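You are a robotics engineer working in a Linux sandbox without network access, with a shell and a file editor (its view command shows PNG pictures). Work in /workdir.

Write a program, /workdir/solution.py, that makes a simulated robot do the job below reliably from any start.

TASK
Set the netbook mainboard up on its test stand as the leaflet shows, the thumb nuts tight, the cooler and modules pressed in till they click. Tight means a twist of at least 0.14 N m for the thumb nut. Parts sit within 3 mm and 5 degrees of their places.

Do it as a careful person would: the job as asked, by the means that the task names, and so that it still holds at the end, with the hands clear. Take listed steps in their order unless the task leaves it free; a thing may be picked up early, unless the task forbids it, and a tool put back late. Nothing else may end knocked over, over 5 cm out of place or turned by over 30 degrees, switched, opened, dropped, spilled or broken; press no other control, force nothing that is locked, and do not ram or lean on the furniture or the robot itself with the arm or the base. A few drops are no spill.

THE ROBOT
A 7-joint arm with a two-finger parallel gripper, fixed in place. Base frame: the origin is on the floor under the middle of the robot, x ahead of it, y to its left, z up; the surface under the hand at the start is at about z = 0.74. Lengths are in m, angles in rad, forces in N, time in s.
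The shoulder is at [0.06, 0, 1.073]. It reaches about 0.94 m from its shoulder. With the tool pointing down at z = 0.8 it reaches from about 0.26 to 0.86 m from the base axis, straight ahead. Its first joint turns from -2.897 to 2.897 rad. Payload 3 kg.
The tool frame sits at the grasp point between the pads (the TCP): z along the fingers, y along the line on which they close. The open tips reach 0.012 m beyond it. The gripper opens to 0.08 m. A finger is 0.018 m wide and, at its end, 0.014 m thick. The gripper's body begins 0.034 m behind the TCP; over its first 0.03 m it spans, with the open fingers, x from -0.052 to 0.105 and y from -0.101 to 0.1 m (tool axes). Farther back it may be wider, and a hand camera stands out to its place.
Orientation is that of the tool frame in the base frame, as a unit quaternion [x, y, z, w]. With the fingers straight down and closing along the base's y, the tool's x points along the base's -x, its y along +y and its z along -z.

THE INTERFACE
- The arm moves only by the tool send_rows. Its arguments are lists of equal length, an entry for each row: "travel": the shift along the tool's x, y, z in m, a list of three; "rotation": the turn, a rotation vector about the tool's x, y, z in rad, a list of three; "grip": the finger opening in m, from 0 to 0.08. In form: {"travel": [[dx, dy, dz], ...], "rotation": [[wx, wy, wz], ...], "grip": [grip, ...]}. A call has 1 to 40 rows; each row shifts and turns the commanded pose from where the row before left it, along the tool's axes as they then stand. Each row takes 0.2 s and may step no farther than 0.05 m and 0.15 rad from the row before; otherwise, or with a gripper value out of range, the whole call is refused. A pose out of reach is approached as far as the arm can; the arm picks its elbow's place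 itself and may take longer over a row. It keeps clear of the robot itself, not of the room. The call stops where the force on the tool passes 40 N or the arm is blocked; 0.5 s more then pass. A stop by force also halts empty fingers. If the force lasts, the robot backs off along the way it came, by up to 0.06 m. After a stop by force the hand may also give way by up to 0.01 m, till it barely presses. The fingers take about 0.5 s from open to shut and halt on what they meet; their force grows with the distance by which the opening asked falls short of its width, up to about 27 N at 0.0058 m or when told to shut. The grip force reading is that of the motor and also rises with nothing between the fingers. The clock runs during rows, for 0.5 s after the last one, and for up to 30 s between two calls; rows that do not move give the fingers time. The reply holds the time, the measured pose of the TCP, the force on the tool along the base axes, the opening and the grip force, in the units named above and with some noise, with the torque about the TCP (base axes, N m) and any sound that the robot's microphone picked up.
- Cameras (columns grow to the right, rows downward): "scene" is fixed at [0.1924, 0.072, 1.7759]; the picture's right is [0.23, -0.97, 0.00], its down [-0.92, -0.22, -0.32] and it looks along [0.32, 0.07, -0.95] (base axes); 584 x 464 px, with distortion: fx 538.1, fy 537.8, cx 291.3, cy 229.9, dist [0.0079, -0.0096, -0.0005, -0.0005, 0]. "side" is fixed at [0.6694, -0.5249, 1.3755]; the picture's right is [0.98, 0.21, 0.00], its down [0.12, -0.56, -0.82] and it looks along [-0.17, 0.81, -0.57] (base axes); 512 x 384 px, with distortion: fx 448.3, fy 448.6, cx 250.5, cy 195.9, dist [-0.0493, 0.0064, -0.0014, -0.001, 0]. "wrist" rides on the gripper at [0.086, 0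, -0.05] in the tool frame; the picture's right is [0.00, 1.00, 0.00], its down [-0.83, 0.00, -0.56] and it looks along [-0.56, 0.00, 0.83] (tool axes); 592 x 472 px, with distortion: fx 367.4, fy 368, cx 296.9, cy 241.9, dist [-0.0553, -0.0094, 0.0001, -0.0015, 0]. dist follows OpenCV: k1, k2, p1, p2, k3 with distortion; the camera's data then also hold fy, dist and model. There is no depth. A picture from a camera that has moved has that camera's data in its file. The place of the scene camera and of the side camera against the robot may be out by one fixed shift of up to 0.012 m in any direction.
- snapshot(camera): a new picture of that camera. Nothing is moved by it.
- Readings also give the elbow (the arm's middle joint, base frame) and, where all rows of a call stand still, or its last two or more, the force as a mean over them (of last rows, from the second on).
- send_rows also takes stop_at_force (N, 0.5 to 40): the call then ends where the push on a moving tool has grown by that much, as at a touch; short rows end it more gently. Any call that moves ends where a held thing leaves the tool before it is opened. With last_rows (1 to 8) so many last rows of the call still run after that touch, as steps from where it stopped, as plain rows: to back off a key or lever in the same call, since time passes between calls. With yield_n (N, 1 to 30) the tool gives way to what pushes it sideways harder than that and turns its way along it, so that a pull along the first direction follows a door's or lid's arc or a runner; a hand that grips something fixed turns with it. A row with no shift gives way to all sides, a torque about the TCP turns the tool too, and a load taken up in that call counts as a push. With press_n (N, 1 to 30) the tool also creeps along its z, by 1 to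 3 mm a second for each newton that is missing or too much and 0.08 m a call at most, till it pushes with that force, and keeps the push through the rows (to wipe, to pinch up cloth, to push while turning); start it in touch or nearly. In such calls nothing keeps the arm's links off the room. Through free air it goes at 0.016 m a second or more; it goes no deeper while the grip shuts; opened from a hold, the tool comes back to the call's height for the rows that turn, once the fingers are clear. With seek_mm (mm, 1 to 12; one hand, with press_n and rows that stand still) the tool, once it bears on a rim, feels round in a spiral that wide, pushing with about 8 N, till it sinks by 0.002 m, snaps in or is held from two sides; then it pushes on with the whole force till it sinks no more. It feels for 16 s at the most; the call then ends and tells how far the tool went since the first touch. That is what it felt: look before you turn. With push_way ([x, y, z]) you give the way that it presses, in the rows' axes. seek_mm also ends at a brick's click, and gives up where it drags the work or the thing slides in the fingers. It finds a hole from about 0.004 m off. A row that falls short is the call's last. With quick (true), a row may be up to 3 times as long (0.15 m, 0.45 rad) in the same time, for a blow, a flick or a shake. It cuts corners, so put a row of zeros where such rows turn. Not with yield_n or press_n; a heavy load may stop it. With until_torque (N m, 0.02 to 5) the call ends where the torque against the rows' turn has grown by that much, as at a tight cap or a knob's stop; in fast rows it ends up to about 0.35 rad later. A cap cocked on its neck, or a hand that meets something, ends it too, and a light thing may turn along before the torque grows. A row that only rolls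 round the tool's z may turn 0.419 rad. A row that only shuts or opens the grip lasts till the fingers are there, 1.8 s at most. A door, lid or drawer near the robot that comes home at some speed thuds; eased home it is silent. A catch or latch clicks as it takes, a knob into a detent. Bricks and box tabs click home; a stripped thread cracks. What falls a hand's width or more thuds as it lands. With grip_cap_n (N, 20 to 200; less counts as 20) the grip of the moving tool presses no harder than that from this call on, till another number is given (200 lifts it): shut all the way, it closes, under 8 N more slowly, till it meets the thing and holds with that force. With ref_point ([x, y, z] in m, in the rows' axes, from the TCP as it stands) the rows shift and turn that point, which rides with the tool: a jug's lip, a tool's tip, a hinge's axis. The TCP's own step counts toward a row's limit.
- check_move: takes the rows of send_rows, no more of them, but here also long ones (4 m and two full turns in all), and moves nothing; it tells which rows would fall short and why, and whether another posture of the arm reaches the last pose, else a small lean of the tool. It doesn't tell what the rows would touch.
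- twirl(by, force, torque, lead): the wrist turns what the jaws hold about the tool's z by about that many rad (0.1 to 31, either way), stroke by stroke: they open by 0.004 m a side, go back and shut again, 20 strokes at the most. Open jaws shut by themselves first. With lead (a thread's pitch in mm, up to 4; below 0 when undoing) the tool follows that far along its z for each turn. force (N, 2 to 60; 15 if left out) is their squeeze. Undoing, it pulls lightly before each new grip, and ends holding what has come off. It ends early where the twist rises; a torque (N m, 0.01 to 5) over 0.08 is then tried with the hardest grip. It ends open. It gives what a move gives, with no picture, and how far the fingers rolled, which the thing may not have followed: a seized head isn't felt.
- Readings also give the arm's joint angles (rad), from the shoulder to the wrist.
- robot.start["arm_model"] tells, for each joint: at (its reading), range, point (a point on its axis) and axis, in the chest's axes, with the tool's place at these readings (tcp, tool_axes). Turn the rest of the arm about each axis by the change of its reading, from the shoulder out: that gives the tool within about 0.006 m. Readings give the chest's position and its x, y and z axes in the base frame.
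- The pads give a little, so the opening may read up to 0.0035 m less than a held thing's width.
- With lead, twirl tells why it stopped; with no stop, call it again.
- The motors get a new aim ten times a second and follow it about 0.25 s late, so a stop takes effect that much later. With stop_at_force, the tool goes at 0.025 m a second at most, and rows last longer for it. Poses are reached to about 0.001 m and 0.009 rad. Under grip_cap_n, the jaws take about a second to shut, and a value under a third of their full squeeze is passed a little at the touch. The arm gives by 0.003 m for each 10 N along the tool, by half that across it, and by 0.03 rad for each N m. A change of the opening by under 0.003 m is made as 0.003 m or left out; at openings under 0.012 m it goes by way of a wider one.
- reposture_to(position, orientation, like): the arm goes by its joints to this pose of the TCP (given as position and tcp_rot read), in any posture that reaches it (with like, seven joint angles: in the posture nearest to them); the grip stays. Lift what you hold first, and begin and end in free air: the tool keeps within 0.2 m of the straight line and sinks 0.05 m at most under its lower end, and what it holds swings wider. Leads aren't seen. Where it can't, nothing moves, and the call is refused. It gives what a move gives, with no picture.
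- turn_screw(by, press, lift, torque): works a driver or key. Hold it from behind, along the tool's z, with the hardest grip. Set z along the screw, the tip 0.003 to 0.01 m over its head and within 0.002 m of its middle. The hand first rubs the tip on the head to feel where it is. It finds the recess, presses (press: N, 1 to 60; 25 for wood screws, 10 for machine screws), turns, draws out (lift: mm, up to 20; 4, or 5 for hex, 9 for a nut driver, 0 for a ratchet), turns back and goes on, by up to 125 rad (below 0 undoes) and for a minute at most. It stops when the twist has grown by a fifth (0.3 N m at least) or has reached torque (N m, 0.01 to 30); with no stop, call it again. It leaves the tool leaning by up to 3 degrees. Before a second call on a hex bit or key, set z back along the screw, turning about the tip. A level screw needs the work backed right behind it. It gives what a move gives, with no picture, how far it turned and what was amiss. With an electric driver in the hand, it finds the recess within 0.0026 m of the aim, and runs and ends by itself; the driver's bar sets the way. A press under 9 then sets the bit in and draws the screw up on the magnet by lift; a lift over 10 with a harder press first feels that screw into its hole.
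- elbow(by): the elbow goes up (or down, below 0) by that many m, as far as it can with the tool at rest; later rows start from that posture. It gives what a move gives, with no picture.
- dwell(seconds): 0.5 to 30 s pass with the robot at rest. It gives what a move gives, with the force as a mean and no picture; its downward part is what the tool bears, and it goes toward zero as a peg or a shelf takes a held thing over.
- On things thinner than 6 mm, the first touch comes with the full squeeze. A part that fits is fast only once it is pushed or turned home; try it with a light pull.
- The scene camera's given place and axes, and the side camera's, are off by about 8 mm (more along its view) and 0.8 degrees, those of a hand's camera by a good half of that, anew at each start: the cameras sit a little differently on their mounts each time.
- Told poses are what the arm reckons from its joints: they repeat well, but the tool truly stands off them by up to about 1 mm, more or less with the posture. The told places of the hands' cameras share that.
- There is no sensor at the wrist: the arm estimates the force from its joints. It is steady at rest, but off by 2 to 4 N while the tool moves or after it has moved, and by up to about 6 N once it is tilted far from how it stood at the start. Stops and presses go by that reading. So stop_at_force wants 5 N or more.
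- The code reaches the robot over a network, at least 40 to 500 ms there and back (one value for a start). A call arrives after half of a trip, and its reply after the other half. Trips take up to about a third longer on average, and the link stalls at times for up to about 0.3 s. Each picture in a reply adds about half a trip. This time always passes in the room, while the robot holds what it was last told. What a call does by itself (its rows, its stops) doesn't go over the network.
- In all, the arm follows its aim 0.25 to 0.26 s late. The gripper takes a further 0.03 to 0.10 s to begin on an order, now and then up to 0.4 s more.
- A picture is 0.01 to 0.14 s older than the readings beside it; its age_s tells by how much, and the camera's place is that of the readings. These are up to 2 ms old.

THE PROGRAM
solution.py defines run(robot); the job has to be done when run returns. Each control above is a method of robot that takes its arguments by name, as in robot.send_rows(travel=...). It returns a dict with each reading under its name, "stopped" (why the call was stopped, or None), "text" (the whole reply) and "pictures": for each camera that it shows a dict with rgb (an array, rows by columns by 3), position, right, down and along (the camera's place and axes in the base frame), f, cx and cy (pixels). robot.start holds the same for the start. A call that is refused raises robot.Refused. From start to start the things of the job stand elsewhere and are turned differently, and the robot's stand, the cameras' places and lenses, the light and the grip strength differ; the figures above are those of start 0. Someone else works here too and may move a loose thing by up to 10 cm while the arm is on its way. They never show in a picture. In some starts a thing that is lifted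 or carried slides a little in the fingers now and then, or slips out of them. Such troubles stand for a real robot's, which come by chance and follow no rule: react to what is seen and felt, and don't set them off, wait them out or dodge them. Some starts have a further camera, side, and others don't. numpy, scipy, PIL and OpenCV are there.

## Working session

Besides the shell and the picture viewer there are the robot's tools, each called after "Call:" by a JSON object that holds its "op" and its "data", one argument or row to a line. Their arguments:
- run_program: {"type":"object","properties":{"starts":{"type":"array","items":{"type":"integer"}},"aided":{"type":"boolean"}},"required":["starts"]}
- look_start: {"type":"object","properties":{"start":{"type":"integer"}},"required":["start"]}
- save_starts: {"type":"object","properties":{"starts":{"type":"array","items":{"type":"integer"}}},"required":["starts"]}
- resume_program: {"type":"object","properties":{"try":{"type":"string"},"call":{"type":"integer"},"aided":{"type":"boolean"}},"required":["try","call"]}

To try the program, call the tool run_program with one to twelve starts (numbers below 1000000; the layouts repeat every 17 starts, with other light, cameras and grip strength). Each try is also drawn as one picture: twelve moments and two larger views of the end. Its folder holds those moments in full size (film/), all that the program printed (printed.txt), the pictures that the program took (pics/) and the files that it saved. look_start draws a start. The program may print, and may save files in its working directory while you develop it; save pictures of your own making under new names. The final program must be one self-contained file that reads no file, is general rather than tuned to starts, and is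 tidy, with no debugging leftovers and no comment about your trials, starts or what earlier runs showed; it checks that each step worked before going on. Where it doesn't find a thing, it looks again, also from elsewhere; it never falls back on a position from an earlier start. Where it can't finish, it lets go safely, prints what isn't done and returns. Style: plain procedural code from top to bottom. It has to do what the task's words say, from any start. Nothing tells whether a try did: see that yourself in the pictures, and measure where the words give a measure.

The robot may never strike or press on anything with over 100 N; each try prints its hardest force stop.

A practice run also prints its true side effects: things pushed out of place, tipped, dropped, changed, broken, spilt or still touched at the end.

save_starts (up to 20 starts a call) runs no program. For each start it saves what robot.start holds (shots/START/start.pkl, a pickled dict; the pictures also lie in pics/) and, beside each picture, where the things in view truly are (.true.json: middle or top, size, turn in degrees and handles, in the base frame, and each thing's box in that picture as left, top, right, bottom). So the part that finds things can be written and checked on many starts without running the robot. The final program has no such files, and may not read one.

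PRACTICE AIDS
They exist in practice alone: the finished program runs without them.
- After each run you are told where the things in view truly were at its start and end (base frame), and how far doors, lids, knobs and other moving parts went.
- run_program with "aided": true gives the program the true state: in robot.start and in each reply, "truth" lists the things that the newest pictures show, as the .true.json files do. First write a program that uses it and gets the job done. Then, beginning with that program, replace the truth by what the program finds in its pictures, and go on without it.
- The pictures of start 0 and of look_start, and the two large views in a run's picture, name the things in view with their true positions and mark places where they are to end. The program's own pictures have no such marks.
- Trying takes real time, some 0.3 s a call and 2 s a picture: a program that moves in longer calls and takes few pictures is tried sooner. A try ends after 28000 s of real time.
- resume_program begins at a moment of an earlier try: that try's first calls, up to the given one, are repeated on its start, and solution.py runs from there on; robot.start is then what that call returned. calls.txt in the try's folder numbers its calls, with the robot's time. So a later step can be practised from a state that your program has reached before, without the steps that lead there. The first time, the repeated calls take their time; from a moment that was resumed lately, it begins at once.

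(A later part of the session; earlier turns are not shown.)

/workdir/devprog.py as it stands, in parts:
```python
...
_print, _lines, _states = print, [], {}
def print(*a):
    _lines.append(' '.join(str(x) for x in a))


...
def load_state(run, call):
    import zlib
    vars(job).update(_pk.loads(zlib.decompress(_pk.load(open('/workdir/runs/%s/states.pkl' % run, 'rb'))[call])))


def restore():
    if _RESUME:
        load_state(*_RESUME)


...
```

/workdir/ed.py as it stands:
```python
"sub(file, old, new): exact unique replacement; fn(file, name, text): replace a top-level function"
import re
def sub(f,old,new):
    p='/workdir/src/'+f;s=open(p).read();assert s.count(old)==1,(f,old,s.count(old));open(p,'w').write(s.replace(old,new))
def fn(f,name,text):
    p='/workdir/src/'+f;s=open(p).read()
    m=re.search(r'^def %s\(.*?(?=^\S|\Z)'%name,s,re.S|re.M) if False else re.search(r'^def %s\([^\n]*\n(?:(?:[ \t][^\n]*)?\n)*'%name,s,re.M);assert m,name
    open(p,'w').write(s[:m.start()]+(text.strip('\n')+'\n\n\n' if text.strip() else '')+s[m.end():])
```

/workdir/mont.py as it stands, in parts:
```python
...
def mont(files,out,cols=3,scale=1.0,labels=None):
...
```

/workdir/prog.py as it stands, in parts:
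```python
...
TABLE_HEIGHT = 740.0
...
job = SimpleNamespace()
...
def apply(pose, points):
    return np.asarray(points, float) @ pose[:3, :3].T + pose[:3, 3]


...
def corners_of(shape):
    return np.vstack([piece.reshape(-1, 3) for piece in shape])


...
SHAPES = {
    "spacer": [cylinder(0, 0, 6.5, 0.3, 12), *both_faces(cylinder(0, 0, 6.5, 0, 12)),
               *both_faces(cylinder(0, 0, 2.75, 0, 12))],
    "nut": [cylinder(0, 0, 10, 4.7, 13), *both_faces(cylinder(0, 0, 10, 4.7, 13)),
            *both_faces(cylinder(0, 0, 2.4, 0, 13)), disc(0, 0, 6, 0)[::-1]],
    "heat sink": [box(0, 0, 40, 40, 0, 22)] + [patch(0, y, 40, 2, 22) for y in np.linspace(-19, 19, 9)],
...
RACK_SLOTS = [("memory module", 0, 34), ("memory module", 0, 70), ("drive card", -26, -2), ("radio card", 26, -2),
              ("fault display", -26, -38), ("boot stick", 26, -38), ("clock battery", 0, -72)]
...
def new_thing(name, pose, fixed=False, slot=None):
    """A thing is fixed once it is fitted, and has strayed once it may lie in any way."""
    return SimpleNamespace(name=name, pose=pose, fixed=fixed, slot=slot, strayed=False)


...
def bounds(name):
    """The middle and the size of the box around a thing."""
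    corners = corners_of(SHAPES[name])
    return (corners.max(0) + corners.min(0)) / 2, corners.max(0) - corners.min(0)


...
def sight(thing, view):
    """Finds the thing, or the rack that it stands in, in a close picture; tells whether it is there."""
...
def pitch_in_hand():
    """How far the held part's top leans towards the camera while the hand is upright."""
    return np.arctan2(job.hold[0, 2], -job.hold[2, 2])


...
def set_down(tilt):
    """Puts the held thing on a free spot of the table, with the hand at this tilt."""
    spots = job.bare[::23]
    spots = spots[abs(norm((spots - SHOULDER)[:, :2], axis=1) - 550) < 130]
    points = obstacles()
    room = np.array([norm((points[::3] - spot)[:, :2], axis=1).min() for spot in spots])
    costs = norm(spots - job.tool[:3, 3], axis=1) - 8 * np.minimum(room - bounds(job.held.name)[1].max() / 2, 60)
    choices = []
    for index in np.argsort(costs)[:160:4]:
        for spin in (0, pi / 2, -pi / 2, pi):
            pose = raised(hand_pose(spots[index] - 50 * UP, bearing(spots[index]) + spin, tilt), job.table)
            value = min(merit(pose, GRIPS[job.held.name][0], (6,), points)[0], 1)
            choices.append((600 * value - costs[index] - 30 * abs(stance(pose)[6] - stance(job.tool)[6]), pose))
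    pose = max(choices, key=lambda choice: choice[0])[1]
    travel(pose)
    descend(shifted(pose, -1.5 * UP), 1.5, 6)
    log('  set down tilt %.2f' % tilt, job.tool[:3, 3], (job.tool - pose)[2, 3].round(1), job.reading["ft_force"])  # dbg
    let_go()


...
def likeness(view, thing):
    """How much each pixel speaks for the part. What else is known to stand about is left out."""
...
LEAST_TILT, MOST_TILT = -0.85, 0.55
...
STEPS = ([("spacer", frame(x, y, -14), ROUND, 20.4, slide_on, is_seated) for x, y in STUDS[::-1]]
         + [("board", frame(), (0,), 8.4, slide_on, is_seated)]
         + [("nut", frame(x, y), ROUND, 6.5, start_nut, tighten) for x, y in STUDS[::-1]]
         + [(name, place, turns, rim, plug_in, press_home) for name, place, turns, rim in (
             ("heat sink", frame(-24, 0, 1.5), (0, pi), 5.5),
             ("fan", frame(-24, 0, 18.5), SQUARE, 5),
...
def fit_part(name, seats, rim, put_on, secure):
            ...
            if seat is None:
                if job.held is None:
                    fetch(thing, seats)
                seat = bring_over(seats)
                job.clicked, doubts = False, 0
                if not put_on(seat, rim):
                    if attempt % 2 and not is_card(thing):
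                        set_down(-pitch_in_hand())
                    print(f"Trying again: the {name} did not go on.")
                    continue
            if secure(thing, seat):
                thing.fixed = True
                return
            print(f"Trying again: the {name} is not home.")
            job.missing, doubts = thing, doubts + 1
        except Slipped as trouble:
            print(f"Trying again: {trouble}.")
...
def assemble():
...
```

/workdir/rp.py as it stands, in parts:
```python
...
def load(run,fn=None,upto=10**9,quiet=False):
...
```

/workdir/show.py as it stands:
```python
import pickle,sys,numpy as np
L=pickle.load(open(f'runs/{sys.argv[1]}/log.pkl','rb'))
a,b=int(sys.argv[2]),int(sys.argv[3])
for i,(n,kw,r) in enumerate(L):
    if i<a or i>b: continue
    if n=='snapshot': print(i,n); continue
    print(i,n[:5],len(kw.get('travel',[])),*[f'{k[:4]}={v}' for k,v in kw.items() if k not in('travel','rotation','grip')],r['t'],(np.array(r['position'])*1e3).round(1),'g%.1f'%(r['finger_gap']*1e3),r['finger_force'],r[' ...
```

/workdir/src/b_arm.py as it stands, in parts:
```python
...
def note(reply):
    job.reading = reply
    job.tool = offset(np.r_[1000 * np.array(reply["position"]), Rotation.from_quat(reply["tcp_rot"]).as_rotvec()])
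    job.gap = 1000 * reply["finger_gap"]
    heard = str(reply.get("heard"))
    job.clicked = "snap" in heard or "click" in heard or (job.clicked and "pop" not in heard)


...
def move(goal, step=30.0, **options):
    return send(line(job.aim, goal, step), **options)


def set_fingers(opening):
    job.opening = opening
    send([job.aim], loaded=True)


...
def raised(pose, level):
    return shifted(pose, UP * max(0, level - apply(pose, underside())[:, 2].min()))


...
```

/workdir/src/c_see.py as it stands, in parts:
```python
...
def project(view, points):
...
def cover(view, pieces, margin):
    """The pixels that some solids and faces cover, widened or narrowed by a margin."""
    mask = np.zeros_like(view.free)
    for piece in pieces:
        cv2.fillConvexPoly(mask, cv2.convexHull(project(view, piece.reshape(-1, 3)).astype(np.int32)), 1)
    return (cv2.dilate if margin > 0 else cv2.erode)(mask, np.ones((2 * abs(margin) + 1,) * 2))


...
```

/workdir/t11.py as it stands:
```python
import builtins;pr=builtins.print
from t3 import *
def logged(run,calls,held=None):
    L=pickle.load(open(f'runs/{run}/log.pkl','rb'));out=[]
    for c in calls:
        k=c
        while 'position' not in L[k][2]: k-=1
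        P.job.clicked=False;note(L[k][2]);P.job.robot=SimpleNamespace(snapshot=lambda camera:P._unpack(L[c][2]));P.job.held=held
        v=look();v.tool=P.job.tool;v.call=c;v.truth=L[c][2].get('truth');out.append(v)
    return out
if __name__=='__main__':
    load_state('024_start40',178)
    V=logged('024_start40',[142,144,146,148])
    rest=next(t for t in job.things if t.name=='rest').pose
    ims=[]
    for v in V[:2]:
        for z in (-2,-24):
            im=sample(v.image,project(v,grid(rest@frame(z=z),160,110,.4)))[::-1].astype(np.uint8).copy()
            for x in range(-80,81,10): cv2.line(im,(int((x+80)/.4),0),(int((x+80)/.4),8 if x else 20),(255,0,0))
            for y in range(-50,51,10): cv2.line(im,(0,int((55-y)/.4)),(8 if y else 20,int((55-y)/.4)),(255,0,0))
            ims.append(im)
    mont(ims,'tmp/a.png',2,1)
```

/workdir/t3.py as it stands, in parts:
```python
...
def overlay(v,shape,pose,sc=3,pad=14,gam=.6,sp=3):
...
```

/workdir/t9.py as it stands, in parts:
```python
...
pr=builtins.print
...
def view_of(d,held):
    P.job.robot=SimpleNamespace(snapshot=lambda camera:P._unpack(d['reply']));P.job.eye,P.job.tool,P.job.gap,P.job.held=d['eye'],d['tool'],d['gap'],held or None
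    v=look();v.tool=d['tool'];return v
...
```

```bash
cd /workdir; cat > t15.py <<'E'
from t9 import *
ims=[]
for d in S:
    if d['name']!='heat sink': continue
    v=view_of(d,False);job.colours={d['name']:d['colours']};job.things=[]
    th=new_thing(d['name'],d['pose']);P._lines.clear();ok=sight(th,v)
    c=apply(th.pose,bounds(d['name'])[0]);t=min(d['truth'],key=lambda t:norm(np.array(t['centre'])*1e3-c));e=np.array(t['centre'])*1e3-c
    pr(d['run'],d['call'],e,P._lines)
    if (norm(e)>2 or not ims) and len(ims)<6:
        ims.append(overlay(v,SHAPES['heat sink'][:1],th.pose,330,pad=30));w=copy.copy(v);w.image=np.dstack([255*likeness(v,th)]*3);ims.append(overlay(w,SHAPES['heat sink'][:1],th.pose,330,pad=30))
mont(ims,'tmp/a.png',4,1)
E
python3 t15.py
```

```text
024_start32 1207 [-0.8 -1.9 -0.3] ['  colour [0. 0. 0.] 0.88', '  sight heat sink [0.1 0.2 0.  0.  0.  0.3] fit 0.74']
024_start32 1211 [-0.2 -2.6 -1.3] ['  colour [ 4. -4.  0.] 0.81', '  sight heat sink [-0.4 -4.5  0.   0.   0.   0.1] fit 0.73']
024_start32 1215 [-0.5 -2.2 -1. ] ['  colour [-3.  2.  0.] 0.85', '  sight heat sink [-0.1  4.4  0.   0.   0.  -0.1] fit 0.73']
024_start32 1288 [ 3.3 -6.  -9.5] ['  colour [-6.  5.  0.] 0.40', '  sight heat sink [ 1.6  9.3  0.  -0.  -0.  -0.8] fit 0.44']
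024_start32 1292 [  4.2  -2.8 -10.1] ['  colour [-1. -3.  0.] 0.40', '  sight heat sink [-3.2 -1.4  0.   0.   0.  -0.7] fit 0.46']
024_start32 1296 [  2.9  -5.8 -10.3] ['  colour [ 5. -4.  0.] 0.44', '  sight heat sink [-0.5 -6.7 -0.   0.  -0.  -0.1] fit 0.51']
024_start32 1394 [ 4.4  0.9 -7.3] ['  colour [5. 6. 0.] 0.39', '  sight heat sink [-2.5  7.6  0.   0.   0.  -0.3] fit 0.46']
024_start32 1398 [ 1.8 -0.5 -1.5] ['  colour [-3. -3.  0.] 0.59', '  sight heat sink [-0.2 -4.4 -0.   0.  -0.   0.1] fit 0.64']
024_start32 1402 [ 1.4 -0.4 -1. ] ['  colour [4. 4. 0.] 0.66', '  sight heat sink [-0.9  4.7  0.  -0.  -0.  -0.1] fit 0.69']
024_start32 1494 [  3.3  -6.8 -10.1] ['  colour [-7.  6.  0.] 0.38', '  sight heat sink [ -1.6 -10.8  -0.   -0.   -0.    0.5] fit 0.44']
024_start32 1498 [  2.7  -6.5 -11.4] ['  colour [-1.  0.  0.] 0.41', '  sight heat sink [ 0.1 -0.8  0.  -0.   0.   0.1] fit 0.48']
```

```bash
cd /workdir; cat > src/z_run.py <<'E'
def log(*words):  # dbg
    print(*words)  # dbg


def withdraw():
    """Puts down what is still held and takes the hand away."""
    try:
        if job.held is not None:
            set_down(np.clip(-pitch_in_hand(), LEAST_TILT, MOST_TILT))
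    except (Trouble, job.robot.Refused):
        job.held = None
    set_fingers(min(80, job.gap + 7))
    move(raised(job.aim, job.table + 120), 8)


def run(robot):
    job.robot, job.clicked, job.opening, job.eye, job.table = robot, False, 80.0, np.eye(4), TABLE_HEIGHT
    job.things, job.racked, job.colours, job.held, job.missing, job.done = [], list(RACK_SLOTS), {}, None, None, 0
    note(robot.start)
    job.aim = job.tool
    restore()  # dbg
    try:
        assemble()
        print("The mainboard is set up.")
    except (Trouble, Lost, robot.Refused) as trouble:
        print(f"Not finished: {trouble}. Still to be fitted: {', '.join(step[0] for step in STEPS[job.done:])}.")
    withdraw()
E
python3 - <<'E'
from ed import *
fn('b_arm.py','rise','')
E
cat > sm.py <<'E'
"sm.py RUNPREFIX [v]: short summary of runs"
import sys,glob,re
for f in sorted(glob.glob(f'runs/{sys.argv[1]}*/out.txt')):
    t=open(f).read().split('\n');o=[];cur=''
    for l in t:
        m=re.match(r'([a-z ]+) t (\d+) call (\d+)',l)
        if m:
            cur=m[1].split()[0][:3]+'@'+m[3]
            if len(sys.argv)>2:o.append(cur)
        elif l.startswith('  seek'):o.append('seek')
        elif l.startswith('  twist'):o.append('T'+sorted(l.split()[1:4])[1][1:])
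        elif 'SLID' in l:o.append('SLID:'+cur)
        elif l.startswith('  set down'):o.append('sd')
        elif l.startswith('  press'):o.append('P'+('+' if 'True' in l else '-')+str(round(float(l.split(',')[-1].split(']')[0]))))
        elif l and not l.startswith((' ','stand','board')):o.append('<'+cur+' '+l.replace('Trying again: ','').replace('the ','')[:48]+'>')
    print(f.split('/')[1][4:],' '.join(o))
E
./build; grep -n "rise()" src/*
```

```text
(no output)
```

Call:
{"op": "run_program", "data": {
  "starts": [41,43,44,46,52,53,57,47],
  "aided": true
}}

```text
start 41: the program ran to its end; ended at 2041 s after 1023 calls; force stops 0; side effects: none; picture: runs/025_start41/film.png
truly, at the start (base frame, m): nylon spacer middle [0.48, 0.264, 0.746], turned 148.0 degrees; nylon spacer middle [0.516, 0.248, 0.746], turned -24.0 degrees; nylon spacer middle [0.508, 0.373, 0.746], turned -38.0 degrees; nylon spacer middle [0.358, 0.303, 0.746], turned 98.0 degrees; netbook mainboard middle [0.382, 0.458, 0.769], turned -71.0 degrees; thumb nut middle [0.74, 0.068, 0.746], turned 89.0 degrees; thumb nut middle [0.473, 0.337, 0.746], turned -29.0 degrees; thumb nut middle [0.507, 0.307, 0.746], turned 0.0 degrees; thumb nut middle [0.844, 0.147, 0.746], turned -93.0 degrees; copper heat sink middle [0.67, 0.14, 0.751], turned -168.0 degrees; clip-on fan middle [0.894, 0.229, 0.747], turned 90.0 degrees; memory module middle [0.815, 0.321, 0.759], turned -131.0 degrees; memory module middle [0.791, 0.294, 0.759], turned -131.0 degrees; drive card middle [0.747, 0.283, 0.765], turned -41.0 degrees; radio card middle [0.786, 0.249, 0.759], turned -41.0 degrees; fault code display middle [0.724, 0.256, 0.761], turned -41.0 degrees
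truly, at the end (base frame, m): nylon spacer middle [0.65, 0.302, 0.754], turned 149.0 degrees; nylon spacer middle [0.616, 0.455, 0.754], turned -37.0 degrees; nylon spacer middle [0.709, 0.361, 0.754], turned -36.0 degrees; nylon spacer middle [0.556, 0.395, 0.754], turned 81.0 degrees; netbook mainboard middle [0.633, 0.378, 0.766], turned -45.0 degrees; thumb nut middle [0.556, 0.395, 0.768], turned 89.0 degrees; thumb nut middle [0.616, 0.455, 0.768], turned 11.0 degrees; thumb nut middle [0.709, 0.361, 0.768], turned -2.0 degrees; thumb nut middle [0.65, 0.302, 0.768], turned -149.0 degrees; copper heat sink middle [0.617, 0.395, 0.775], turned 135.0 degrees; clip-on fan middle [0.617, 0.395, 0.788], turned 45.0 degrees; memory module middle [0.667, 0.362, 0.777], turned -45.0 degrees; memory module middle [0.652, 0.377, 0.777], turned -45.0 degrees; drive card middle [0.646, 0.425, 0.783], turned -45.0 degrees; radio card middle [0.585, 0.364, 0.777], turned -45.0 degrees; fault code display middle [0.618, 0.33, 0.779], turned -45.0 degrees
Trying again: the nut is not where it was.
Trying again: the nut is not where it was.
Trying again: the nut is not where it was.
Trying again: the nut is not where it was.
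Trying again: the nut is not where it was.
The mainboard is set up.
The mainboard is set up.

start 43: the program ran to its end; ended at 1394 s after 649 calls; force stops 0; side effects: none; picture: runs/025_start43/film.png
truly, at the start (base frame, m): nylon spacer middle [0.501, 0.47, 0.746], turned -92.0 degrees; nylon spacer middle [0.337, 0.308, 0.746], turned -50.0 degrees; nylon spacer middle [0.431, 0.384, 0.746], turned 130.0 degrees; nylon spacer middle [0.463, 0.29, 0.746], turned -33.0 degrees; netbook mainboard middle [0.44, 0.564, 0.769], turned -38.0 degrees; thumb nut middle [0.422, 0.201, 0.746], turned 10.0 degrees; thumb nut middle [0.749, 0.333, 0.746], turned 154.0 degrees; thumb nut middle [0.881, 0.302, 0.746], turned -138.0 degrees; thumb nut middle [0.476, 0.247, 0.746], turned -21.0 degrees; copper heat sink middle [0.619, 0.111, 0.751], turned -159.0 degrees; clip-on fan middle [0.84, 0.138, 0.747], turned -80.0 degrees; memory module middle [0.779, 0.249, 0.759], turned -130.0 degrees; memory module middle [0.756, 0.221, 0.759], turned -130.0 degrees; drive card middle [0.712, 0.209, 0.765], turned -40.0 degrees; radio card middle [0.752, 0.176, 0.759], turned -40.0 degrees; fault code display middle [0.689, 0.181, 0.761], turned -40.0 degrees
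truly, at the end (base frame, m): nylon spacer middle [0.581, 0.419, 0.754], turned -108.0 degrees; nylon spacer middle [0.522, 0.36, 0.754], turned -51.0 degrees; nylon spacer middle [0.615, 0.267, 0.754], turned 56.0 degrees; nylon spacer middle [0.675, 0.326, 0.754], turned -48.0 degrees; netbook mainboard middle [0.598, 0.343, 0.766], turned -45.0 degrees; thumb nut middle [0.614, 0.267, 0.768], turned 92.0 degrees; thumb nut middle [0.674, 0.326, 0.768], turned 121.0 degrees; thumb nut middle [0.881, 0.302, 0.746], turned -138.0 degrees; thumb nut middle [0.581, 0.419, 0.768], turned 31.0 degrees; copper heat sink middle [0.619, 0.111, 0.751], turned -159.0 degrees; clip-on fan middle [0.84, 0.138, 0.747], turned -80.0 degrees; memory module middle [0.779, 0.249, 0.759], turned -130.0 degrees; memory module middle [0.756, 0.221, 0.759], turned -130.0 degrees; drive card middle [0.712, 0.209, 0.765], turned -40.0 degrees; radio card middle [0.752, 0.176, 0.759], turned -40.0 degrees; fault code display middle [0.689, 0.181, 0.761], turned -40.0 degrees
Trying again: there is no room to grasp the nut.
Trying again: there is no room to grasp the nut.
Trying again: there is no room to grasp the nut.
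Trying again: there is no room to grasp the nut.
Trying again: there is no room to grasp the nut.
Not finished: the nut would not go on. Still to be fitted: nut, heat sink, fan, memory module, memory module, drive card, radio card, fault display, b
Not finished: the nut would not go on. Still to be fitted: nut, heat sink, fan, memory module, memory module, drive card, radio card, fault display, boot stick, clock battery.

start 44: the program ran to its end; ended at 626 s after 284 calls; force stops 0; side effects: none; picture: runs/025_start44/film.png
truly, at the start (base frame, m): nylon spacer middle [0.363, 0.635, 0.746], turned 156.0 degrees; nylon spacer middle [0.423, 0.616, 0.746], turned 74.0 degrees; nylon spacer middle [0.622, 0.327, 0.746], turned -111.0 degrees; nylon spacer middle [0.169, 0.533, 0.746], turned 41.0 degrees; netbook mainboard middle [0.329, 0.467, 0.769], turned -62.0 degrees; thumb nut middle [0.523, 0.253, 0.746], turned 111.0 degrees; thumb nut middle [0.695, 0.39, 0.746], turned -105.0 degrees; thumb nut middle [0.452, 0.206, 0.746], turned -109.0 degrees; thumb nut middle [0.477, 0.283, 0.746], turned -40.0 degrees; copper heat sink middle [0.834, 0.339, 0.751], turned 110.0 degrees; clip-on fan middle [0.601, 0.125, 0.747], turned 67.0 degrees; memory module middle [0.756, 0.32, 0.759], turned -137.0 degrees; memory module middle [0.73, 0.295, 0.759], turned -137.0 degrees; drive card middle [0.685, 0.288, 0.765], turned -47.0 degrees; radio card middle [0.721, 0.251, 0.759], turned -47.0 degrees; fault code display middle [0.659, 0.264, 0.761], turned -47.0 degrees
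truly, at the end (base frame, m): nylon spacer middle [0.363, 0.635, 0.746], turned 156.0 degrees; nylon spacer middle [0.479, 0.629, 0.746], turned 69.0 degrees; nylon spacer middle [0.622, 0.327, 0.746], turned -111.0 degrees; nylon spacer middle [0.169, 0.533, 0.746], turned 41.0 degrees; netbook mainboard middle [0.329, 0.467, 0.769], turned -62.0 degrees; thumb nut middle [0.523, 0.253, 0.746], turned 111.0 degrees; thumb nut middle [0.695, 0.39, 0.746], turned -105.0 degrees; thumb nut middle [0.452, 0.206, 0.746], turned -109.0 degrees; thumb nut middle [0.477, 0.283, 0.746], turned -40.0 degrees; copper heat sink middle [0.834, 0.339, 0.751], turned 110.0 degrees; clip-on fan middle [0.601, 0.125, 0.747], turned 67.0 degrees; memory module middle [0.756, 0.32, 0.759], turned -137.0 degrees; memory module middle [0.73, 0.295, 0.759], turned -137.0 degrees; drive card middle [0.685, 0.288, 0.765], turned -47.0 degrees; radio card middle [0.721, 0.251, 0.759], turned -47.0 degrees; fault code display middle [0.659, 0.264, 0.761], turned -47.0 degrees
Trying again: the spacer is not where it was.
Trying again: the spacer is not where it was.
Trying again: the spacer is not where it was.
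Trying again: the spacer is not where it was.
Trying again: the spacer is not where it was.
Not finished: the spacer would not go on. Still to be fitted: spacer, spacer, spacer, spacer, board, nut, nut, nut, nut, heat sink, fan, memory module
ot go on. Still to be fitted: spacer, spacer, spacer, spacer, board, nut, nut, nut, nut, heat sink, fan, memory module, memory module, drive card, radio card, fault display, boot stick, clock battery.

start 46: the program ran to its end; ended at 1718 s after 891 calls; force stops 0; side effects: none; picture: runs/025_start46/film.png
truly, at the start (base frame, m): nylon spacer middle [0.387, 0.351, 0.746], turned 104.0 degrees; nylon spacer middle [0.582, 0.529, 0.746], turned 98.0 degrees; nylon spacer middle [0.723, 0.422, 0.746], turned 154.0 degrees; nylon spacer middle [0.563, 0.142, 0.746], turned -22.0 degrees; netbook mainboard middle [0.471, 0.452, 0.769], turned -14.0 degrees; thumb nut middle [0.844, 0.343, 0.746], turned 112.0 degrees; thumb nut middle [0.717, 0.045, 0.746], turned 54.0 degrees; thumb nut middle [0.69, 0.015, 0.746], turned -139.0 degrees; thumb nut middle [0.908, 0.173, 0.746], turned 90.0 degrees; copper heat sink middle [0.792, 0.009, 0.751], turned -76.0 degrees; clip-on fan middle [0.579, 0.261, 0.747], turned -143.0 degrees; memory module middle [0.855, 0.261, 0.759], turned -135.0 degrees; memory module middle [0.83, 0.236, 0.759], turned -135.0 degrees; drive card middle [0.785, 0.228, 0.765], turned -45.0 degrees; radio card middle [0.822, 0.191, 0.759], turned -45.0 degrees; fault code display middle [0.76, 0.202, 0.761], turned -45.0 degrees
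truly, at the end (base frame, m): nylon spacer middle [0.592, 0.36, 0.754], turned 114.0 degrees; nylon spacer middle [0.652, 0.42, 0.754], turned 90.0 degrees; nylon spacer middle [0.745, 0.326, 0.754], turned 153.0 degrees; nylon spacer middle [0.685, 0.267, 0.754], turned -37.0 degrees; netbook mainboard middle [0.669, 0.343, 0.766], turned -46.0 degrees; thumb nut middle [0.745, 0.326, 0.768], turned -12.0 degrees; thumb nut middle [0.685, 0.267, 0.768], turned 28.0 degrees; thumb nut middle [0.592, 0.36, 0.768], turned -155.0 degrees; thumb nut middle [0.651, 0.419, 0.768], turned 60.0 degrees; copper heat sink middle [0.652, 0.36, 0.775], turned -45.0 degrees; clip-on fan middle [0.652, 0.36, 0.788], turned -136.0 degrees; memory module middle [0.702, 0.326, 0.777], turned -45.0 degrees; memory module middle [0.687, 0.341, 0.777], turned -46.0 degrees; drive card middle [0.682, 0.389, 0.783], turned -45.0 degrees; radio card middle [0.62, 0.329, 0.777], turned -45.0 degrees; fault code display middle [0.653, 0.294, 0.779], turned -45.0 degrees
The mainboard is set up.
The mainboard is set up.

start 52: the program ran to its end; ended at 2317 s after 959 calls; force stops 0; side effects: none; picture: runs/025_start52/film.png
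truly, at the start (base frame, m): nylon spacer middle [0.23, 0.382, 0.746], turned -150.0 degrees; nylon spacer middle [0.45, 0.494, 0.746], turned 152.0 degrees; nylon spacer middle [0.561, 0.391, 0.746], turned -26.0 degrees; nylon spacer middle [0.219, 0.428, 0.746], turned -114.0 degrees; netbook mainboard middle [0.371, 0.449, 0.769], turned -45.0 degrees; thumb nut middle [0.473, 0.384, 0.746], turned 45.0 degrees; thumb nut middle [0.462, 0.04, 0.746], turned -28.0 degrees; thumb nut middle [0.787, 0.048, 0.746], turned 144.0 degrees; thumb nut middle [0.904, 0.148, 0.746], turned 140.0 degrees; copper heat sink middle [0.576, 0.003, 0.751], turned 81.0 degrees; clip-on fan middle [0.638, -0.035, 0.747], turned 29.0 degrees; memory module middle [0.735, 0.166, 0.759], turned -131.0 degrees; memory module middle [0.712, 0.139, 0.759], turned -131.0 degrees; drive card middle [0.668, 0.128, 0.765], turned -41.0 degrees; radio card middle [0.707, 0.094, 0.759], turned -41.0 degrees; fault code display middle [0.644, 0.101, 0.761], turned -41.0 degrees
truly, at the end (base frame, m): nylon spacer middle [0.544, 0.196, 0.754], turned 143.0 degrees; nylon spacer middle [0.51, 0.349, 0.754], turned 152.0 degrees; nylon spacer middle [0.603, 0.256, 0.754], turned -26.0 degrees; nylon spacer middle [0.45, 0.288, 0.754], turned -143.0 degrees; netbook mainboard middle [0.527, 0.272, 0.766], turned -45.0 degrees; thumb nut middle [0.603, 0.255, 0.768], turned 17.0 degrees; thumb nut middle [0.51, 0.349, 0.768], turned -82.0 degrees; thumb nut middle [0.544, 0.196, 0.768], turned 135.0 degrees; thumb nut middle [0.734, -0.003, 0.746], turned 37.0 degrees; copper heat sink middle [0.576, 0.003, 0.751], turned 81.0 degrees; clip-on fan middle [0.638, -0.035, 0.747], turned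 29.0 degrees; memory module middle [0.735, 0.166, 0.759], turned -131.0 degrees; memory module middle [0.712, 0.139, 0.759], turned -131.0 degrees; drive card middle [0.668, 0.128, 0.765], turned -41.0 degrees; radio card middle [0.707, 0.094, 0.759], turned -41.0 degrees; fault code display middle [0.644, 0.101, 0.761], turned -41.0 degrees
Trying again: the nut is not where it was.
Trying again: the nut is not where it was.
Trying again: the nut is not where it was.
Trying again: the nut is not where it was.
Trying again: the nut is not where it was.
Not finished: the nut would not go on. Still to be fitted: nut, heat sink, fan, memory module, memory module, drive card, radio card, fault display, b
Not finished: the nut would not go on. Still to be fitted: nut, heat sink, fan, memory module, memory module, drive card, radio card, fault display, boot stick, clock battery.

start 53: the program ran to its end; ended at 3297 s after 1910 calls; force stops 0; side effects: none; picture: runs/025_start53/film.png
truly, at the start (base frame, m): nylon spacer middle [0.579, 0.645, 0.746], turned -56.0 degrees; nylon spacer middle [0.333, 0.305, 0.746], turned 55.0 degrees; nylon spacer middle [0.528, 0.133, 0.746], turned 63.0 degrees; nylon spacer middle [0.494, 0.582, 0.746], turned -89.0 degrees; netbook mainboard middle [0.406, 0.405, 0.769], turned -14.0 degrees; thumb nut middle [0.471, 0.267, 0.746], turned 169.0 degrees; thumb nut middle [0.687, 0.412, 0.746], turned -81.0 degrees; thumb nut middle [0.672, 0.081, 0.746], turned -98.0 degrees; thumb nut middle [0.567, 0.224, 0.746], turned 135.0 degrees; copper heat sink middle [0.709, 0.027, 0.751], turned -93.0 degrees; clip-on fan middle [0.608, 0.137, 0.747], turned 76.0 degrees; memory module middle [0.808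, 0.233, 0.759], turned -134.0 degrees; memory module middle [0.783, 0.207, 0.759], turned -134.0 degrees; drive card middle [0.738, 0.198, 0.765], turned -44.0 degrees; radio card middle [0.776, 0.163, 0.759], turned -44.0 degrees; fault code display middle [0.714, 0.172, 0.761], turned -44.0 degrees
truly, at the end (base frame, m): nylon spacer middle [0.615, 0.267, 0.754], turned -19.0 degrees; nylon spacer middle [0.674, 0.326, 0.754], turned 79.0 degrees; nylon spacer middle [0.581, 0.42, 0.754], turned -100.0 degrees; netbook mainboard middle [0.598, 0.343, 0.766], turned -46.0 degrees; thumb nut middle [0.581, 0.419, 0.768], turned -136.0 degrees; thumb nut middle [0.674, 0.326, 0.768], turned 166.0 degrees; thumb nut middle [0.521, 0.36, 0.768], turned -104.0 degrees; thumb nut middle [0.614, 0.267, 0.768], turned 164.0 degrees; copper heat sink middle [0.581, 0.36, 0.775], turned 134.0 degrees; clip-on fan middle [0.581, 0.36, 0.788], turned 134.0 degrees; memory module middle [0.631, 0.326, 0.777], turned -45.0 degrees; memory module middle [0.616, 0.341, 0.777], turned -46.0 degrees; drive card middle [0.611, 0.389, 0.783], turned -45.0 degrees; radio card middle [0.55, 0.329, 0.777], turned -46.0 degrees; fault code display middle [0.582, 0.294, 0.779], turned -46.0 degrees; boot stick middle [0.64, 0.3, 0.785], turned -46.0 degrees
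Trying again: there is no room to grasp the clock battery.
Trying again: there is no room to grasp the clock battery.
Trying again: there is no room to grasp the clock battery.
Trying again: there is no room to grasp the clock battery.
Trying again: the fingers missed the clock battery.
Not finished: the clock battery would not go on. Still to be fitted: clock battery.
Not finished: the clock battery would not go on. Still to be fitted: clock battery.

start 57: the program ran to its end; ended at 523 s after 274 calls; force stops 0; side effects: mb board is still touched; picture: runs/025_start57/film.png
truly, at the start (base frame, m): nylon spacer middle [0.296, 0.358, 0.746], turned -163.0 degrees; nylon spacer middle [0.464, 0.672, 0.746], turned 107.0 degrees; nylon spacer middle [0.363, 0.326, 0.746], turned 105.0 degrees; nylon spacer middle [0.647, 0.426, 0.746], turned 147.0 degrees; netbook mainboard middle [0.386, 0.514, 0.769], turned -73.0 degrees; thumb nut middle [0.883, 0.312, 0.746], turned -30.0 degrees; thumb nut middle [0.821, 0.232, 0.746], turned 127.0 degrees; thumb nut middle [0.452, 0.31, 0.746], turned -123.0 degrees; thumb nut middle [0.62, 0.058, 0.746], turned 119.0 degrees; copper heat sink middle [0.665, 0.014, 0.751], turned -158.0 degrees; clip-on fan middle [0.512, 0.233, 0.747], turned -99.0 degrees; memory module middle [0.74, 0.24, 0.759], turned -128.0 degrees; memory module middle [0.718, 0.212, 0.759], turned -128.0 degrees; drive card middle [0.674, 0.199, 0.765], turned -38.0 degrees; radio card middle [0.715, 0.167, 0.759], turned -38.0 degrees; fault code display middle [0.652, 0.171, 0.761], turned -38.0 degrees
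truly, at the end (base frame, m): nylon spacer middle [0.58, 0.302, 0.754], turned -177.0 degrees; nylon spacer middle [0.487, 0.395, 0.754], turned 86.0 degrees; nylon spacer middle [0.546, 0.455, 0.754], turned 105.0 degrees; nylon spacer middle [0.639, 0.361, 0.754], turned 148.0 degrees; netbook mainboard middle [0.19, 0.608, 0.957], turned 160.0 degrees; thumb nut middle [0.883, 0.312, 0.746], turned -30.0 degrees; thumb nut middle [0.821, 0.232, 0.746], turned 127.0 degrees; thumb nut middle [0.452, 0.31, 0.746], turned -123.0 degrees; thumb nut middle [0.62, 0.058, 0.746], turned 119.0 degrees; copper heat sink middle [0.665, 0.014, 0.751], turned -158.0 degrees; clip-on fan middle [0.512, 0.233, 0.747], turned -99.0 degrees; memory module middle [0.74, 0.24, 0.759], turned -128.0 degrees; memory module middle [0.718, 0.212, 0.759], turned -128.0 degrees; drive card middle [0.674, 0.199, 0.765], turned -38.0 degrees; radio card middle [0.715, 0.167, 0.759], turned -38.0 degrees; fault code display middle [0.652, 0.171, 0.761], turned -38.0 degrees
Trying again: the board slipped out of the fingers.
Trying again: the hand was blocked on its way to the board.
Not finished: the board could not be found again. Still to be fitted: board, nut, nut, nut, nut, heat sink, fan, memory module, memory module, drive c
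shed: the board could not be found again. Still to be fitted: board, nut, nut, nut, nut, heat sink, fan, memory module, memory module, drive card, radio card, fault display, boot stick, clock battery.

start 47: the program ran to its end; ended at 1648 s after 829 calls; force stops 0; side effects: none; picture: runs/025_start47/film.png
truly, at the start (base frame, m): nylon spacer middle [0.378, 0.425, 0.746], turned 120.0 degrees; nylon spacer middle [0.352, 0.355, 0.746], turned -58.0 degrees; nylon spacer middle [0.27, 0.485, 0.746], turned 127.0 degrees; nylon spacer middle [0.459, 0.181, 0.746], turned 136.0 degrees; netbook mainboard middle [0.432, 0.549, 0.769], turned -48.0 degrees; thumb nut middle [0.37, 0.234, 0.746], turned -80.0 degrees; thumb nut middle [0.687, 0.036, 0.746], turned -43.0 degrees; thumb nut middle [0.846, 0.189, 0.746], turned -168.0 degrees; thumb nut middle [0.744, 0.352, 0.746], turned -101.0 degrees; copper heat sink middle [0.73, 0.152, 0.751], turned -45.0 degrees; clip-on fan middle [0.682, 0.408, 0.747], turned -5.0 degrees; memory module middle [0.708, 0.287, 0.759], turned -137.0 degrees; memory module middle [0.681, 0.262, 0.759], turned -137.0 degrees; drive card middle [0.636, 0.255, 0.765], turned -47.0 degrees; radio card middle [0.672, 0.218, 0.759], turned -47.0 degrees; fault code display middle [0.61, 0.231, 0.761], turned -47.0 degrees
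truly, at the end (base frame, m): nylon spacer middle [0.546, 0.455, 0.754], turned 106.0 degrees; nylon spacer middle [0.58, 0.302, 0.754], turned -72.0 degrees; nylon spacer middle [0.486, 0.395, 0.754], turned 107.0 degrees; nylon spacer middle [0.639, 0.362, 0.754], turned -13.0 degrees; netbook mainboard middle [0.563, 0.378, 0.766], turned -45.0 degrees; thumb nut middle [0.545, 0.455, 0.768], turned -38.0 degrees; thumb nut middle [0.579, 0.302, 0.768], turned -111.0 degrees; thumb nut middle [0.846, 0.189, 0.746], turned -168.0 degrees; thumb nut middle [0.639, 0.361, 0.768], turned -148.0 degrees; copper heat sink middle [0.73, 0.152, 0.751], turned -45.0 degrees; clip-on fan middle [0.682, 0.408, 0.747], turned -5.0 degrees; memory module middle [0.708, 0.287, 0.759], turned -137.0 degrees; memory module middle [0.681, 0.262, 0.759], turned -137.0 degrees; drive card middle [0.636, 0.255, 0.765], turned -47.0 degrees; radio card middle [0.672, 0.218, 0.759], turned -47.0 degrees; fault code display middle [0.61, 0.231, 0.761], turned -47.0 degrees
Trying again: the nut is not where it was.
Trying again: the nut is not where it was.
Trying again: the nut is not where it was.
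Trying again: the nut is not where it was.
Trying again: the nut is not where it was.
Not finished: the nut would not go on. Still to be fitted: nut, heat sink, fan, memory module, memory module, drive card, radio card, fault display, b
Not finished: the nut would not go on. Still to be fitted: nut, heat sink, fan, memory module, memory module, drive card, radio card, fault display, boot stick, clock battery.
```

```bash
cd /workdir
python3 sm.py 025 | cut -c1-900; grep -A7 -m2 "^spacer t" runs/025_start44/out.txt | cut -c1-150 | head -24; grep -B4 -m2 "not where" runs/025_start47/out.txt runs/025_start52/out.txt runs/025_start41/out.txt -h| cut -c1-150
```

```text
start41 SLID:spa@82 seek <spa@82 spacer did not go on.> SLID:spa@95 seek seek T.27 T.16 T.19 <nut@443 nut is not where it was.> <nut@460 nut is not where it was.> <nut@475 nut is not where it was.> <nut@490 nut is not where it was.> <nut@510 nut is not where it was.> sd T.21 T.30 P+16 sd P+22 P+2 P+24 P+11 P+12 P+10 P+12 P+19 <clo@991 The mainboard is set up.>
start43 T.20 T.20 seek T.19 <nut@452 there is no room to grasp nut.> <nut@469 there is no room to grasp nut.> <nut@484 there is no room to grasp nut.> <nut@499 there is no room to grasp nut.> <nut@519 there is no room to grasp nut.> <nut@532 there is no room to grasp nut.> <nut@547 there is no room to grasp nut.> <nut@564 there is no room to grasp nut.> <nut@579 there is no room to grasp nut.> <nut@597 there is no room to grasp nut.> <nut@616 there is no room to grasp nut.> <nut@631 there is no room to grasp nut.> <nut@631 Not finished: nut would not go on. Still to be f>
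start44 <spa@51 spacer is not where it was.> <spa@70 spacer is not where it was.> <spa@89 spacer is not where it was.> <spa@108 spacer is not where it was.> <spa@128 spacer is not where it was.> <spa@145 fingers missed spacer.> <spa@166 spacer is not where it was.> <spa@185 spacer is not where it was.> <spa@208 spacer is not where it was.> <spa@230 spacer is not where it was.> <spa@247 spacer is not where it was.> <spa@264 spacer is not where it was.> <spa@264 Not finished: spacer would not go on. Still to b>
start46 SLID:spa@116 seek sd T.33 sd T.27 T.20 seek T.21 P+22 P+20 SLID:mem@660 P+22 P+24 P+8 P+5 P+12 P+9 P-33 SLID:clo@839 P+18 <clo@839 The mainboard is set up.>
start47 <spa@49 spacer slipped out of fingers.> sd SLID:spa@118 <boa@175 hand was blocked on its way to board.> T.19 T.29 <nut@421 nut is not where it was.> <nut@438 nut is not where it was.> <nut@455 nut is not where it was.> <nut@474 nut is not where it was.> seek T.21 <nut@596 nut is not where it was.> <nut@613 nut is not where it was.> <nut@632 nut is not where it was.> <nut@653 nut is not where it was.> <nut@675 nut is not where it was.> <nut@690 nut is not where it was.> <nut@707 nut is not where it was.> <nut@728 nut is not where it was.> <nut@751 nut is not where it was.> <nut@775 nut is not where it was.> <nut@792 nut is not where it was.> <nut@807 nut is not where it was.> <nut@807 Not finished: nut would not go on. Still to be f>
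start52 seek <boa@134 hand was blocked on its way to board.> seek T.17 T.17 <nut@352 fingers missed nut.> T.17 <nut@475 nut is not where it was.> <nut@494 nut is not where it was.> T.25 sd <nut@617 nut is not where it was.> <nut@663 nut is not where it was.> <nut@693 nut is not where it was.> <nut@721 nut is not where it was.> <nut@751 nut is not where it was.> <nut@781 nut is not where it was.> <nut@809 nut is not where it was.> <nut@839 nut is not where it was.> <nut@869 nut is not where it was.> <nut@897 nut is not where it was.> <nut@927 nut is not where it was.> <nut@955 nut is not where it was.> <nut@955 Not finished: nut would not go on. Still to be f>
start53 <spa@76 spacer slipped out of fingers.> <spa@109 spacer slipped out of fingers.> sd T.29 T.29 T.22 <nut@542 nut is not where it was.> <nut@557 nut is not where it was.> <nut@574 nut is not where it was.> <nut@595 nut is not where it was.> <nut@613 nut is not where it was.> <nut@630 nut is not where it was.> <nut@645 nut is not where it was.> <nut@668 nut is not where it was.> <nut@689 nut is not where it was.> <nut@709 nut is not where it was.> <nut@728 nut is not where it was.> T.27 SLID:hea@853 SLID:hea@853 <hea@853 heat sink did not go on.> sd <hea@901 heat sink did not go on.> SLID:hea@947 SLID:hea@947 P-34 SLID:hea@947 SLID:hea@947 <hea@947 heat sink did not go on.> SLID:hea@1007 SLID:hea@1007 SLID:hea@1007 sd <hea@1007 heat sink did not go on.> <hea@1040 fingers missed heat sink.> <hea@1068 heat sink slipped out of fingers.> P+16 P+22 P+24 P+24 P+8 P+6 P+6 P-33 P+16 SLID:cl
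start57 <boa@129 board slipped out of fingers.> <boa@154 hand was blocked on its way to board.> <boa@154 Not finished: board could not be found again. St>
spacer t 85 call 51
  colour [0. 0. 0.] 0.18
Trying again: the spacer is not where it was.
  leaflet [ -0. 194.  -8.] -0.0 match 0.56 fit 0.45
  board [-178.  -98.   16.] -17.0 match 0.70 fit 0.53
  rack [227.  32.  -8.] -1.0 match 0.86 fit 0.47
  heat sink [270. 170.  -8.] 155.0 match 0.82 fit 0.49
  fan [ 257. -147.   -8.] 112.0 match 0.75 fit 0.40
--
spacer t 125 call 70
  colour [-1.  0.  0.] 0.15
Trying again: the spacer is not where it was.
  leaflet [ -2. 199.  -8.] 0.0 match 0.48 fit 0.40
  board [-178.  -98.   16.] -17.0 match 0.52 fit 0.52
  rack [226.  33.  -8.] -1.0 match 0.78 fit 0.46
  heat sink [269. 171.  -8.] 155.0 match 0.85 fit 0.64
  fan [ 256. -147.   -8.] 112.0 match 0.76 fit 0.40
  twist 0.19 0.29 0.30 None
  seated [-0.5  0.5  0.   0.   0.  -0. ] fit 0.51
nut t 874 call 421
  colour [0. 0. 0.] 0.16
Trying again: the nut is not where it was.
--
  nut [334.  71.  -8.] 177.0 match 0.93 fit 0.43
  nut [ 331. -150.   -8.] 147.0 match 0.92 fit 0.48
nut t 895 call 438
  colour [0. 0. 0.] 0.16
Trying again: the nut is not where it was.
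--
  twist 0.14 0.17 0.23 None
  seated [-0.4 -0.9  0.   0.   0.  -0. ] fit 0.57
nut t 1123 call 475
  colour [0. 0. 0.] 0.18
Trying again: the nut is not where it was.
--
  nut [342.  30.  -8.] 177.0 match 0.94 fit 0.47
  nut [355. 183.  -8.] 165.0 match 0.93 fit 0.43
nut t 1159 call 494
  colour [0. 0. 0.] 0.19
Trying again: the nut is not where it was.
--
  twist 0.17 0.19 0.31 None
  seated [-0.8  0.1  0.   0.   0.  -0. ] fit 0.58
nut t 897 call 443
  colour [ 0. -1.  0.] 0.18
Trying again: the nut is not where it was.
--
  nut [ 295. -139.   -8.] 177.0 match 0.94 fit 0.54
  nut [313.  -9.  -8.] 177.0 match 0.93 fit 0.49
nut t 923 call 460
  colour [ 0. -1.  0.] 0.18
Trying again: the nut is not where it was.
```

```bash
cd /workdir; cat > t15.py <<'E'
from t11 import *
import copy
ims=[]
for run,c,name in (('025_start44',51,'spacer'),('025_start47',421,'nut')):
    st=pickle.load(open(f'runs/{run}/states.pkl','rb'));L=pickle.load(open(f'runs/{run}/log.pkl','rb'))
    load_state(run,c-1);k=next(i for i in range(c,c+20) if L[i][0]=='snapshot')
    v=logged(run,[k])[0];th=min([t for t in job.things if t.name==name],key=lambda t:norm((t.pose-v.tool)[:3,3]))
    ims+=[v.image.astype(np.uint8)[...,::-1],np.dstack([255*likeness(v,th)]*3).astype(np.uint8)]
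    px=project(v,th.pose[:3,3]).astype(int)
    pr([(o.name,apply(inv(v.pose),apply(o.pose,corners_of(SHAPES[o.name])))[:,2].min().round()) for o in job.things if o is not th and cover(v,[apply(o.pose,p) for p in SHAPES[o.name]],1)[px[1],px[0]]])
mont(ims,'tmp/a.png',4,.5)
E
python3 t15.py
```

```text
[('leaflet', np.float64(-20.0))]
[('leaflet', np.float64(-4.0)), ('rest', np.float64(-49.0))]
```

```bash
cd /workdir; grep -A9 "^board t" runs/025_start47/out.txt | head -5 | cut -c1-150;  python3 show.py 025_start47 179 181; grep -A4 "^board t" runs/025_start52/out.txt | head -4 | cut -c1-150; python3 show.py 025_start52 138 140; echo; sed -n '/^board t/,$p' runs/025_start57/out.txt | head -20 | cut -c1-170; python3 show.py 025_start57 157 164;  python3 sl.py 025
```

```text
board t 286 call 175
  sight board [ 0.7 -0.2  0.   0.   0.   0.2] fit 0.41
  grasp tilt 0.0 spin -0.22 open 48 direct True q [1.105, 0.653, -0.168, 1.778, 0.145, 0.724, 0.141]
Trying again: the hand was blocked on its way to the board.
  leaflet [ -0. 194.  -8.] -0.0 match 0.55 fit 0.36
179 send_ 1 292.9 [443.4 535.1 787.1] g54.1 0.0 [0.2, 0.5, 1.2]   
180 send_ 11 295.7 [ 575.8  391.1 1010.6] g54.1 0.1 [1.2, 0.0, 0.1]   
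181 snapshot
board t 240 call 134
  sight board [-0.  -0.1  0.   0.   0.   0.1] fit 0.51
  grasp tilt 0.0 spin -0.15 open 48 direct True q [0.77, 0.389, 0.154, 2.241, -0.12, 0.522, 0.234]
Trying again: the hand was blocked on its way to the board.
138 send_ 1 249.6 [383.5 436.2 787.2] g54.1 0.0 [0.3, 0.1, -0.2]   
139 send_ 12 253.7 [ 541.1  286.6 1009.4] g54.1 0.0 [-0.9, 1.4, -0.6]   
140 snapshot

board t 196 call 129
  sight board [ 0.2 -0.1  0.   0.   0.  -0. ] fit 0.49
  grasp tilt 0.0 spin -0.68 open 48 direct True q [1.009, 0.501, -0.028, 2.037, 0.023, 0.602, 0.672]
  close [ 0.1  0.2 -0.6  0.   0.  -0. ] fit 0.50 0.47
  gap 41.4 19.9 [ 0.4 -0.   0.1]
Trying again: the board slipped out of the fingers.
  at call 136 [510.4 411.7 797. ]
    place [482.4 435.5 747.6] 0.57
    place [596.4 363.5 750.6] 0.16
    place [390.4 535.5 748. ] 0.03
    place [476.4 439.5 742.6] 0.54
    fit [480.9 437.5 762.9] lean 15 fit 0.35 sil 0.67 [(590, 15), (586, 165), (490, 165), (326, 15)]
board t 248 call 154
  sight board [-0.9  0.5  0.   0.  -0.  -0.2] fit 0.33
  grasp tilt 0.0 spin -0.24 open 48 direct True q [1.035, 0.672, -0.271, 1.702, 0.12, 1.047, 0.183]
Trying again: the hand was blocked on its way to the board.
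    place [498.9 450.5 742.6] 0.29
    place [590.9 350.5 750.6] 0.19
    place [370.9 328.5 762.6] 0.18
    place [514.9 456.5 755.6] 0.31
157 snapshot
158 send_ 3 261.4 [497.6 436.9 818.9] g48.3 0.1 [-3.5, -0.7, -0.3]   
159 send_ 12 stop=8 264.7 [492.  428.  779.2] g48.3 0.3 [-1.8, -0.5, 1.8]  stopped in row 12: the force on the tool changed by as much  
160 send_ 1 265.6 [492.1 428.1 779.5] g54.4 0.1 [-1.8, -0.7, 2.5]   
161 send_ 1 271.3 [492.3 428.4 779.7] g73.7 0.1 [-1.3, -0.3, 2.3]   
162 send_ 20 276.1 [ 402.8  503.9 1063.3] g73.9 0.1 [-3.2, -0.6, -2.1]   
163 snapshot
164 send_ 17 280.4 [ 409.7  366.  1064.5] g73.9 0.1 [-3.7, 0.1, -0.7]   
025_start41 91 nylon spacer slide [ 0.7 -0.1  0.3] tilt 21 after [ 98. 205.  31.] F 1.4
025_start41 94 nylon spacer slide [ 1.8 -0.4 -0.6] tilt 14 after [ 97. 204.  20.] F 1.4
025_start41 99 nylon spacer slide [ 0.3 -0.5 -0.2] tilt 0 after [ 99. 208.  35.] F 1.2
025_start41 143 nylon spacer slide [-0.   0.2  0.6] tilt 7 after [198.  94.  28.] F 1.5
025_start41 144 nylon spacer slide [ 1.   0.1 -2.8] tilt 0 after [198.  95.   4.] F 0.9
025_start41 228 thumb nut slide [-1.8 -1.  -0.1] tilt 0 after [-0.  0. -0.] F 0.4
025_start41 243 thumb nut slide [-1.7 -1.  -0.2] tilt 0 after [-0. -0. -0.] F 0.6
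025_start41 262 thumb nut slide [-1.8 -0.9  0.1] tilt 0 after [-0.  0.  0.] F 1.4
025_start41 789 clip-on fan slide [ 1.9 -0.8  0.3] tilt 0 after [-166. -138.   20.] F -0.1
025_start43 368 thumb nut slide [ 2.3 -1.   1.7] tilt 0 after [194.  66.  28.] F 0.4
025_start46 131 nylon spacer slide [ 1.4  0.4 -2.3] tilt 0 after [204.  11.   5.] F 0.7
025_start46 287 thumb nut slide [ 0.5  2.  -0.4] tilt 0 after [-232.  -56.   -1.] F 2.7
025_start46 388 thumb nut slide [ 1.2 -1.1  1.2] tilt 0 after [1. 0. 1.] F 1.2
025_start46 666 memory module slide [ 2.  -0.6  5.1] tilt 2 after [ 0.  0. 10.] F -1.8
025_start47 56 SLIP nylon spacer after [148. 150.  33.] lands [-70. -50. -38.] tilt 129
025_start47 81 nylon spacer slide [-0.7  0.7 -0.2] tilt 146 after [-37. -44.  13.] F 1.2
025_start47 511 thumb nut slide [ 2.7  0.2 -0.2] tilt 2 after [-107.  267.   29.] F 1.1
025_start53 83 SLIP nylon spacer after [ 34. -65.  11.] lands [-18.  33. -20.] tilt 0
025_start53 116 SLIP nylon spacer after [ 38. -71.  18.] lands [-16.  35. -27.] tilt 0
025_start53 862 copper heat sink slide [-0.2  0.4  0.2] tilt 15 after [-129.  332.   33.] F -0.7
025_start53 869 copper heat sink slide [-1.1  0.   0.2] tilt 30 after [-134.  328.   35.] F -2.5
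025_start53 956 copper heat sink slide [-0.2  0.4  0.1] tilt 16 after [ 106. -192.   31.] F -1.0
025_start53 963 copper heat sink slide [0.6 0.3 0.9] tilt 34 after [  99. -199.   34.] F -1.7
025_start53 978 copper heat sink slide [-0.1  0.  -1.2] tilt 34 after [ 100. -199.   25.] F 17.3
025_start53 989 copper heat sink slide [-0.5 -0.3 -1.7] tilt 30 after [  96. -201.   29.] F -2.1
025_start53 1008 copper heat sink slide [ 0.1  1.2 -0.3] tilt 29 after [ 125. -172.   45.] F 0.0
025_start53 1021 copper heat sink slide [-1.2  0.7 -0.9] tilt 33 after [ 128. -171.   29.] F 0.6
025_start53 1030 copper heat sink slide [-2.4  0.8 -1.1] tilt 38 after [ 130. -169.   30.] F 2.0
025_start53 1033 copper heat sink slide [-7.8  1.1 11.2] tilt 0 after [  7. -38.   2.] F 0.2
025_start53 1077 SLIP copper heat sink after [ 60. -64.  46.] lands [-20.  21. -58.] tilt 0
025_start57 136 SLIP netbook mainboard after [119. -86.  18.] lands [-30.  27. -29.] tilt 15
```

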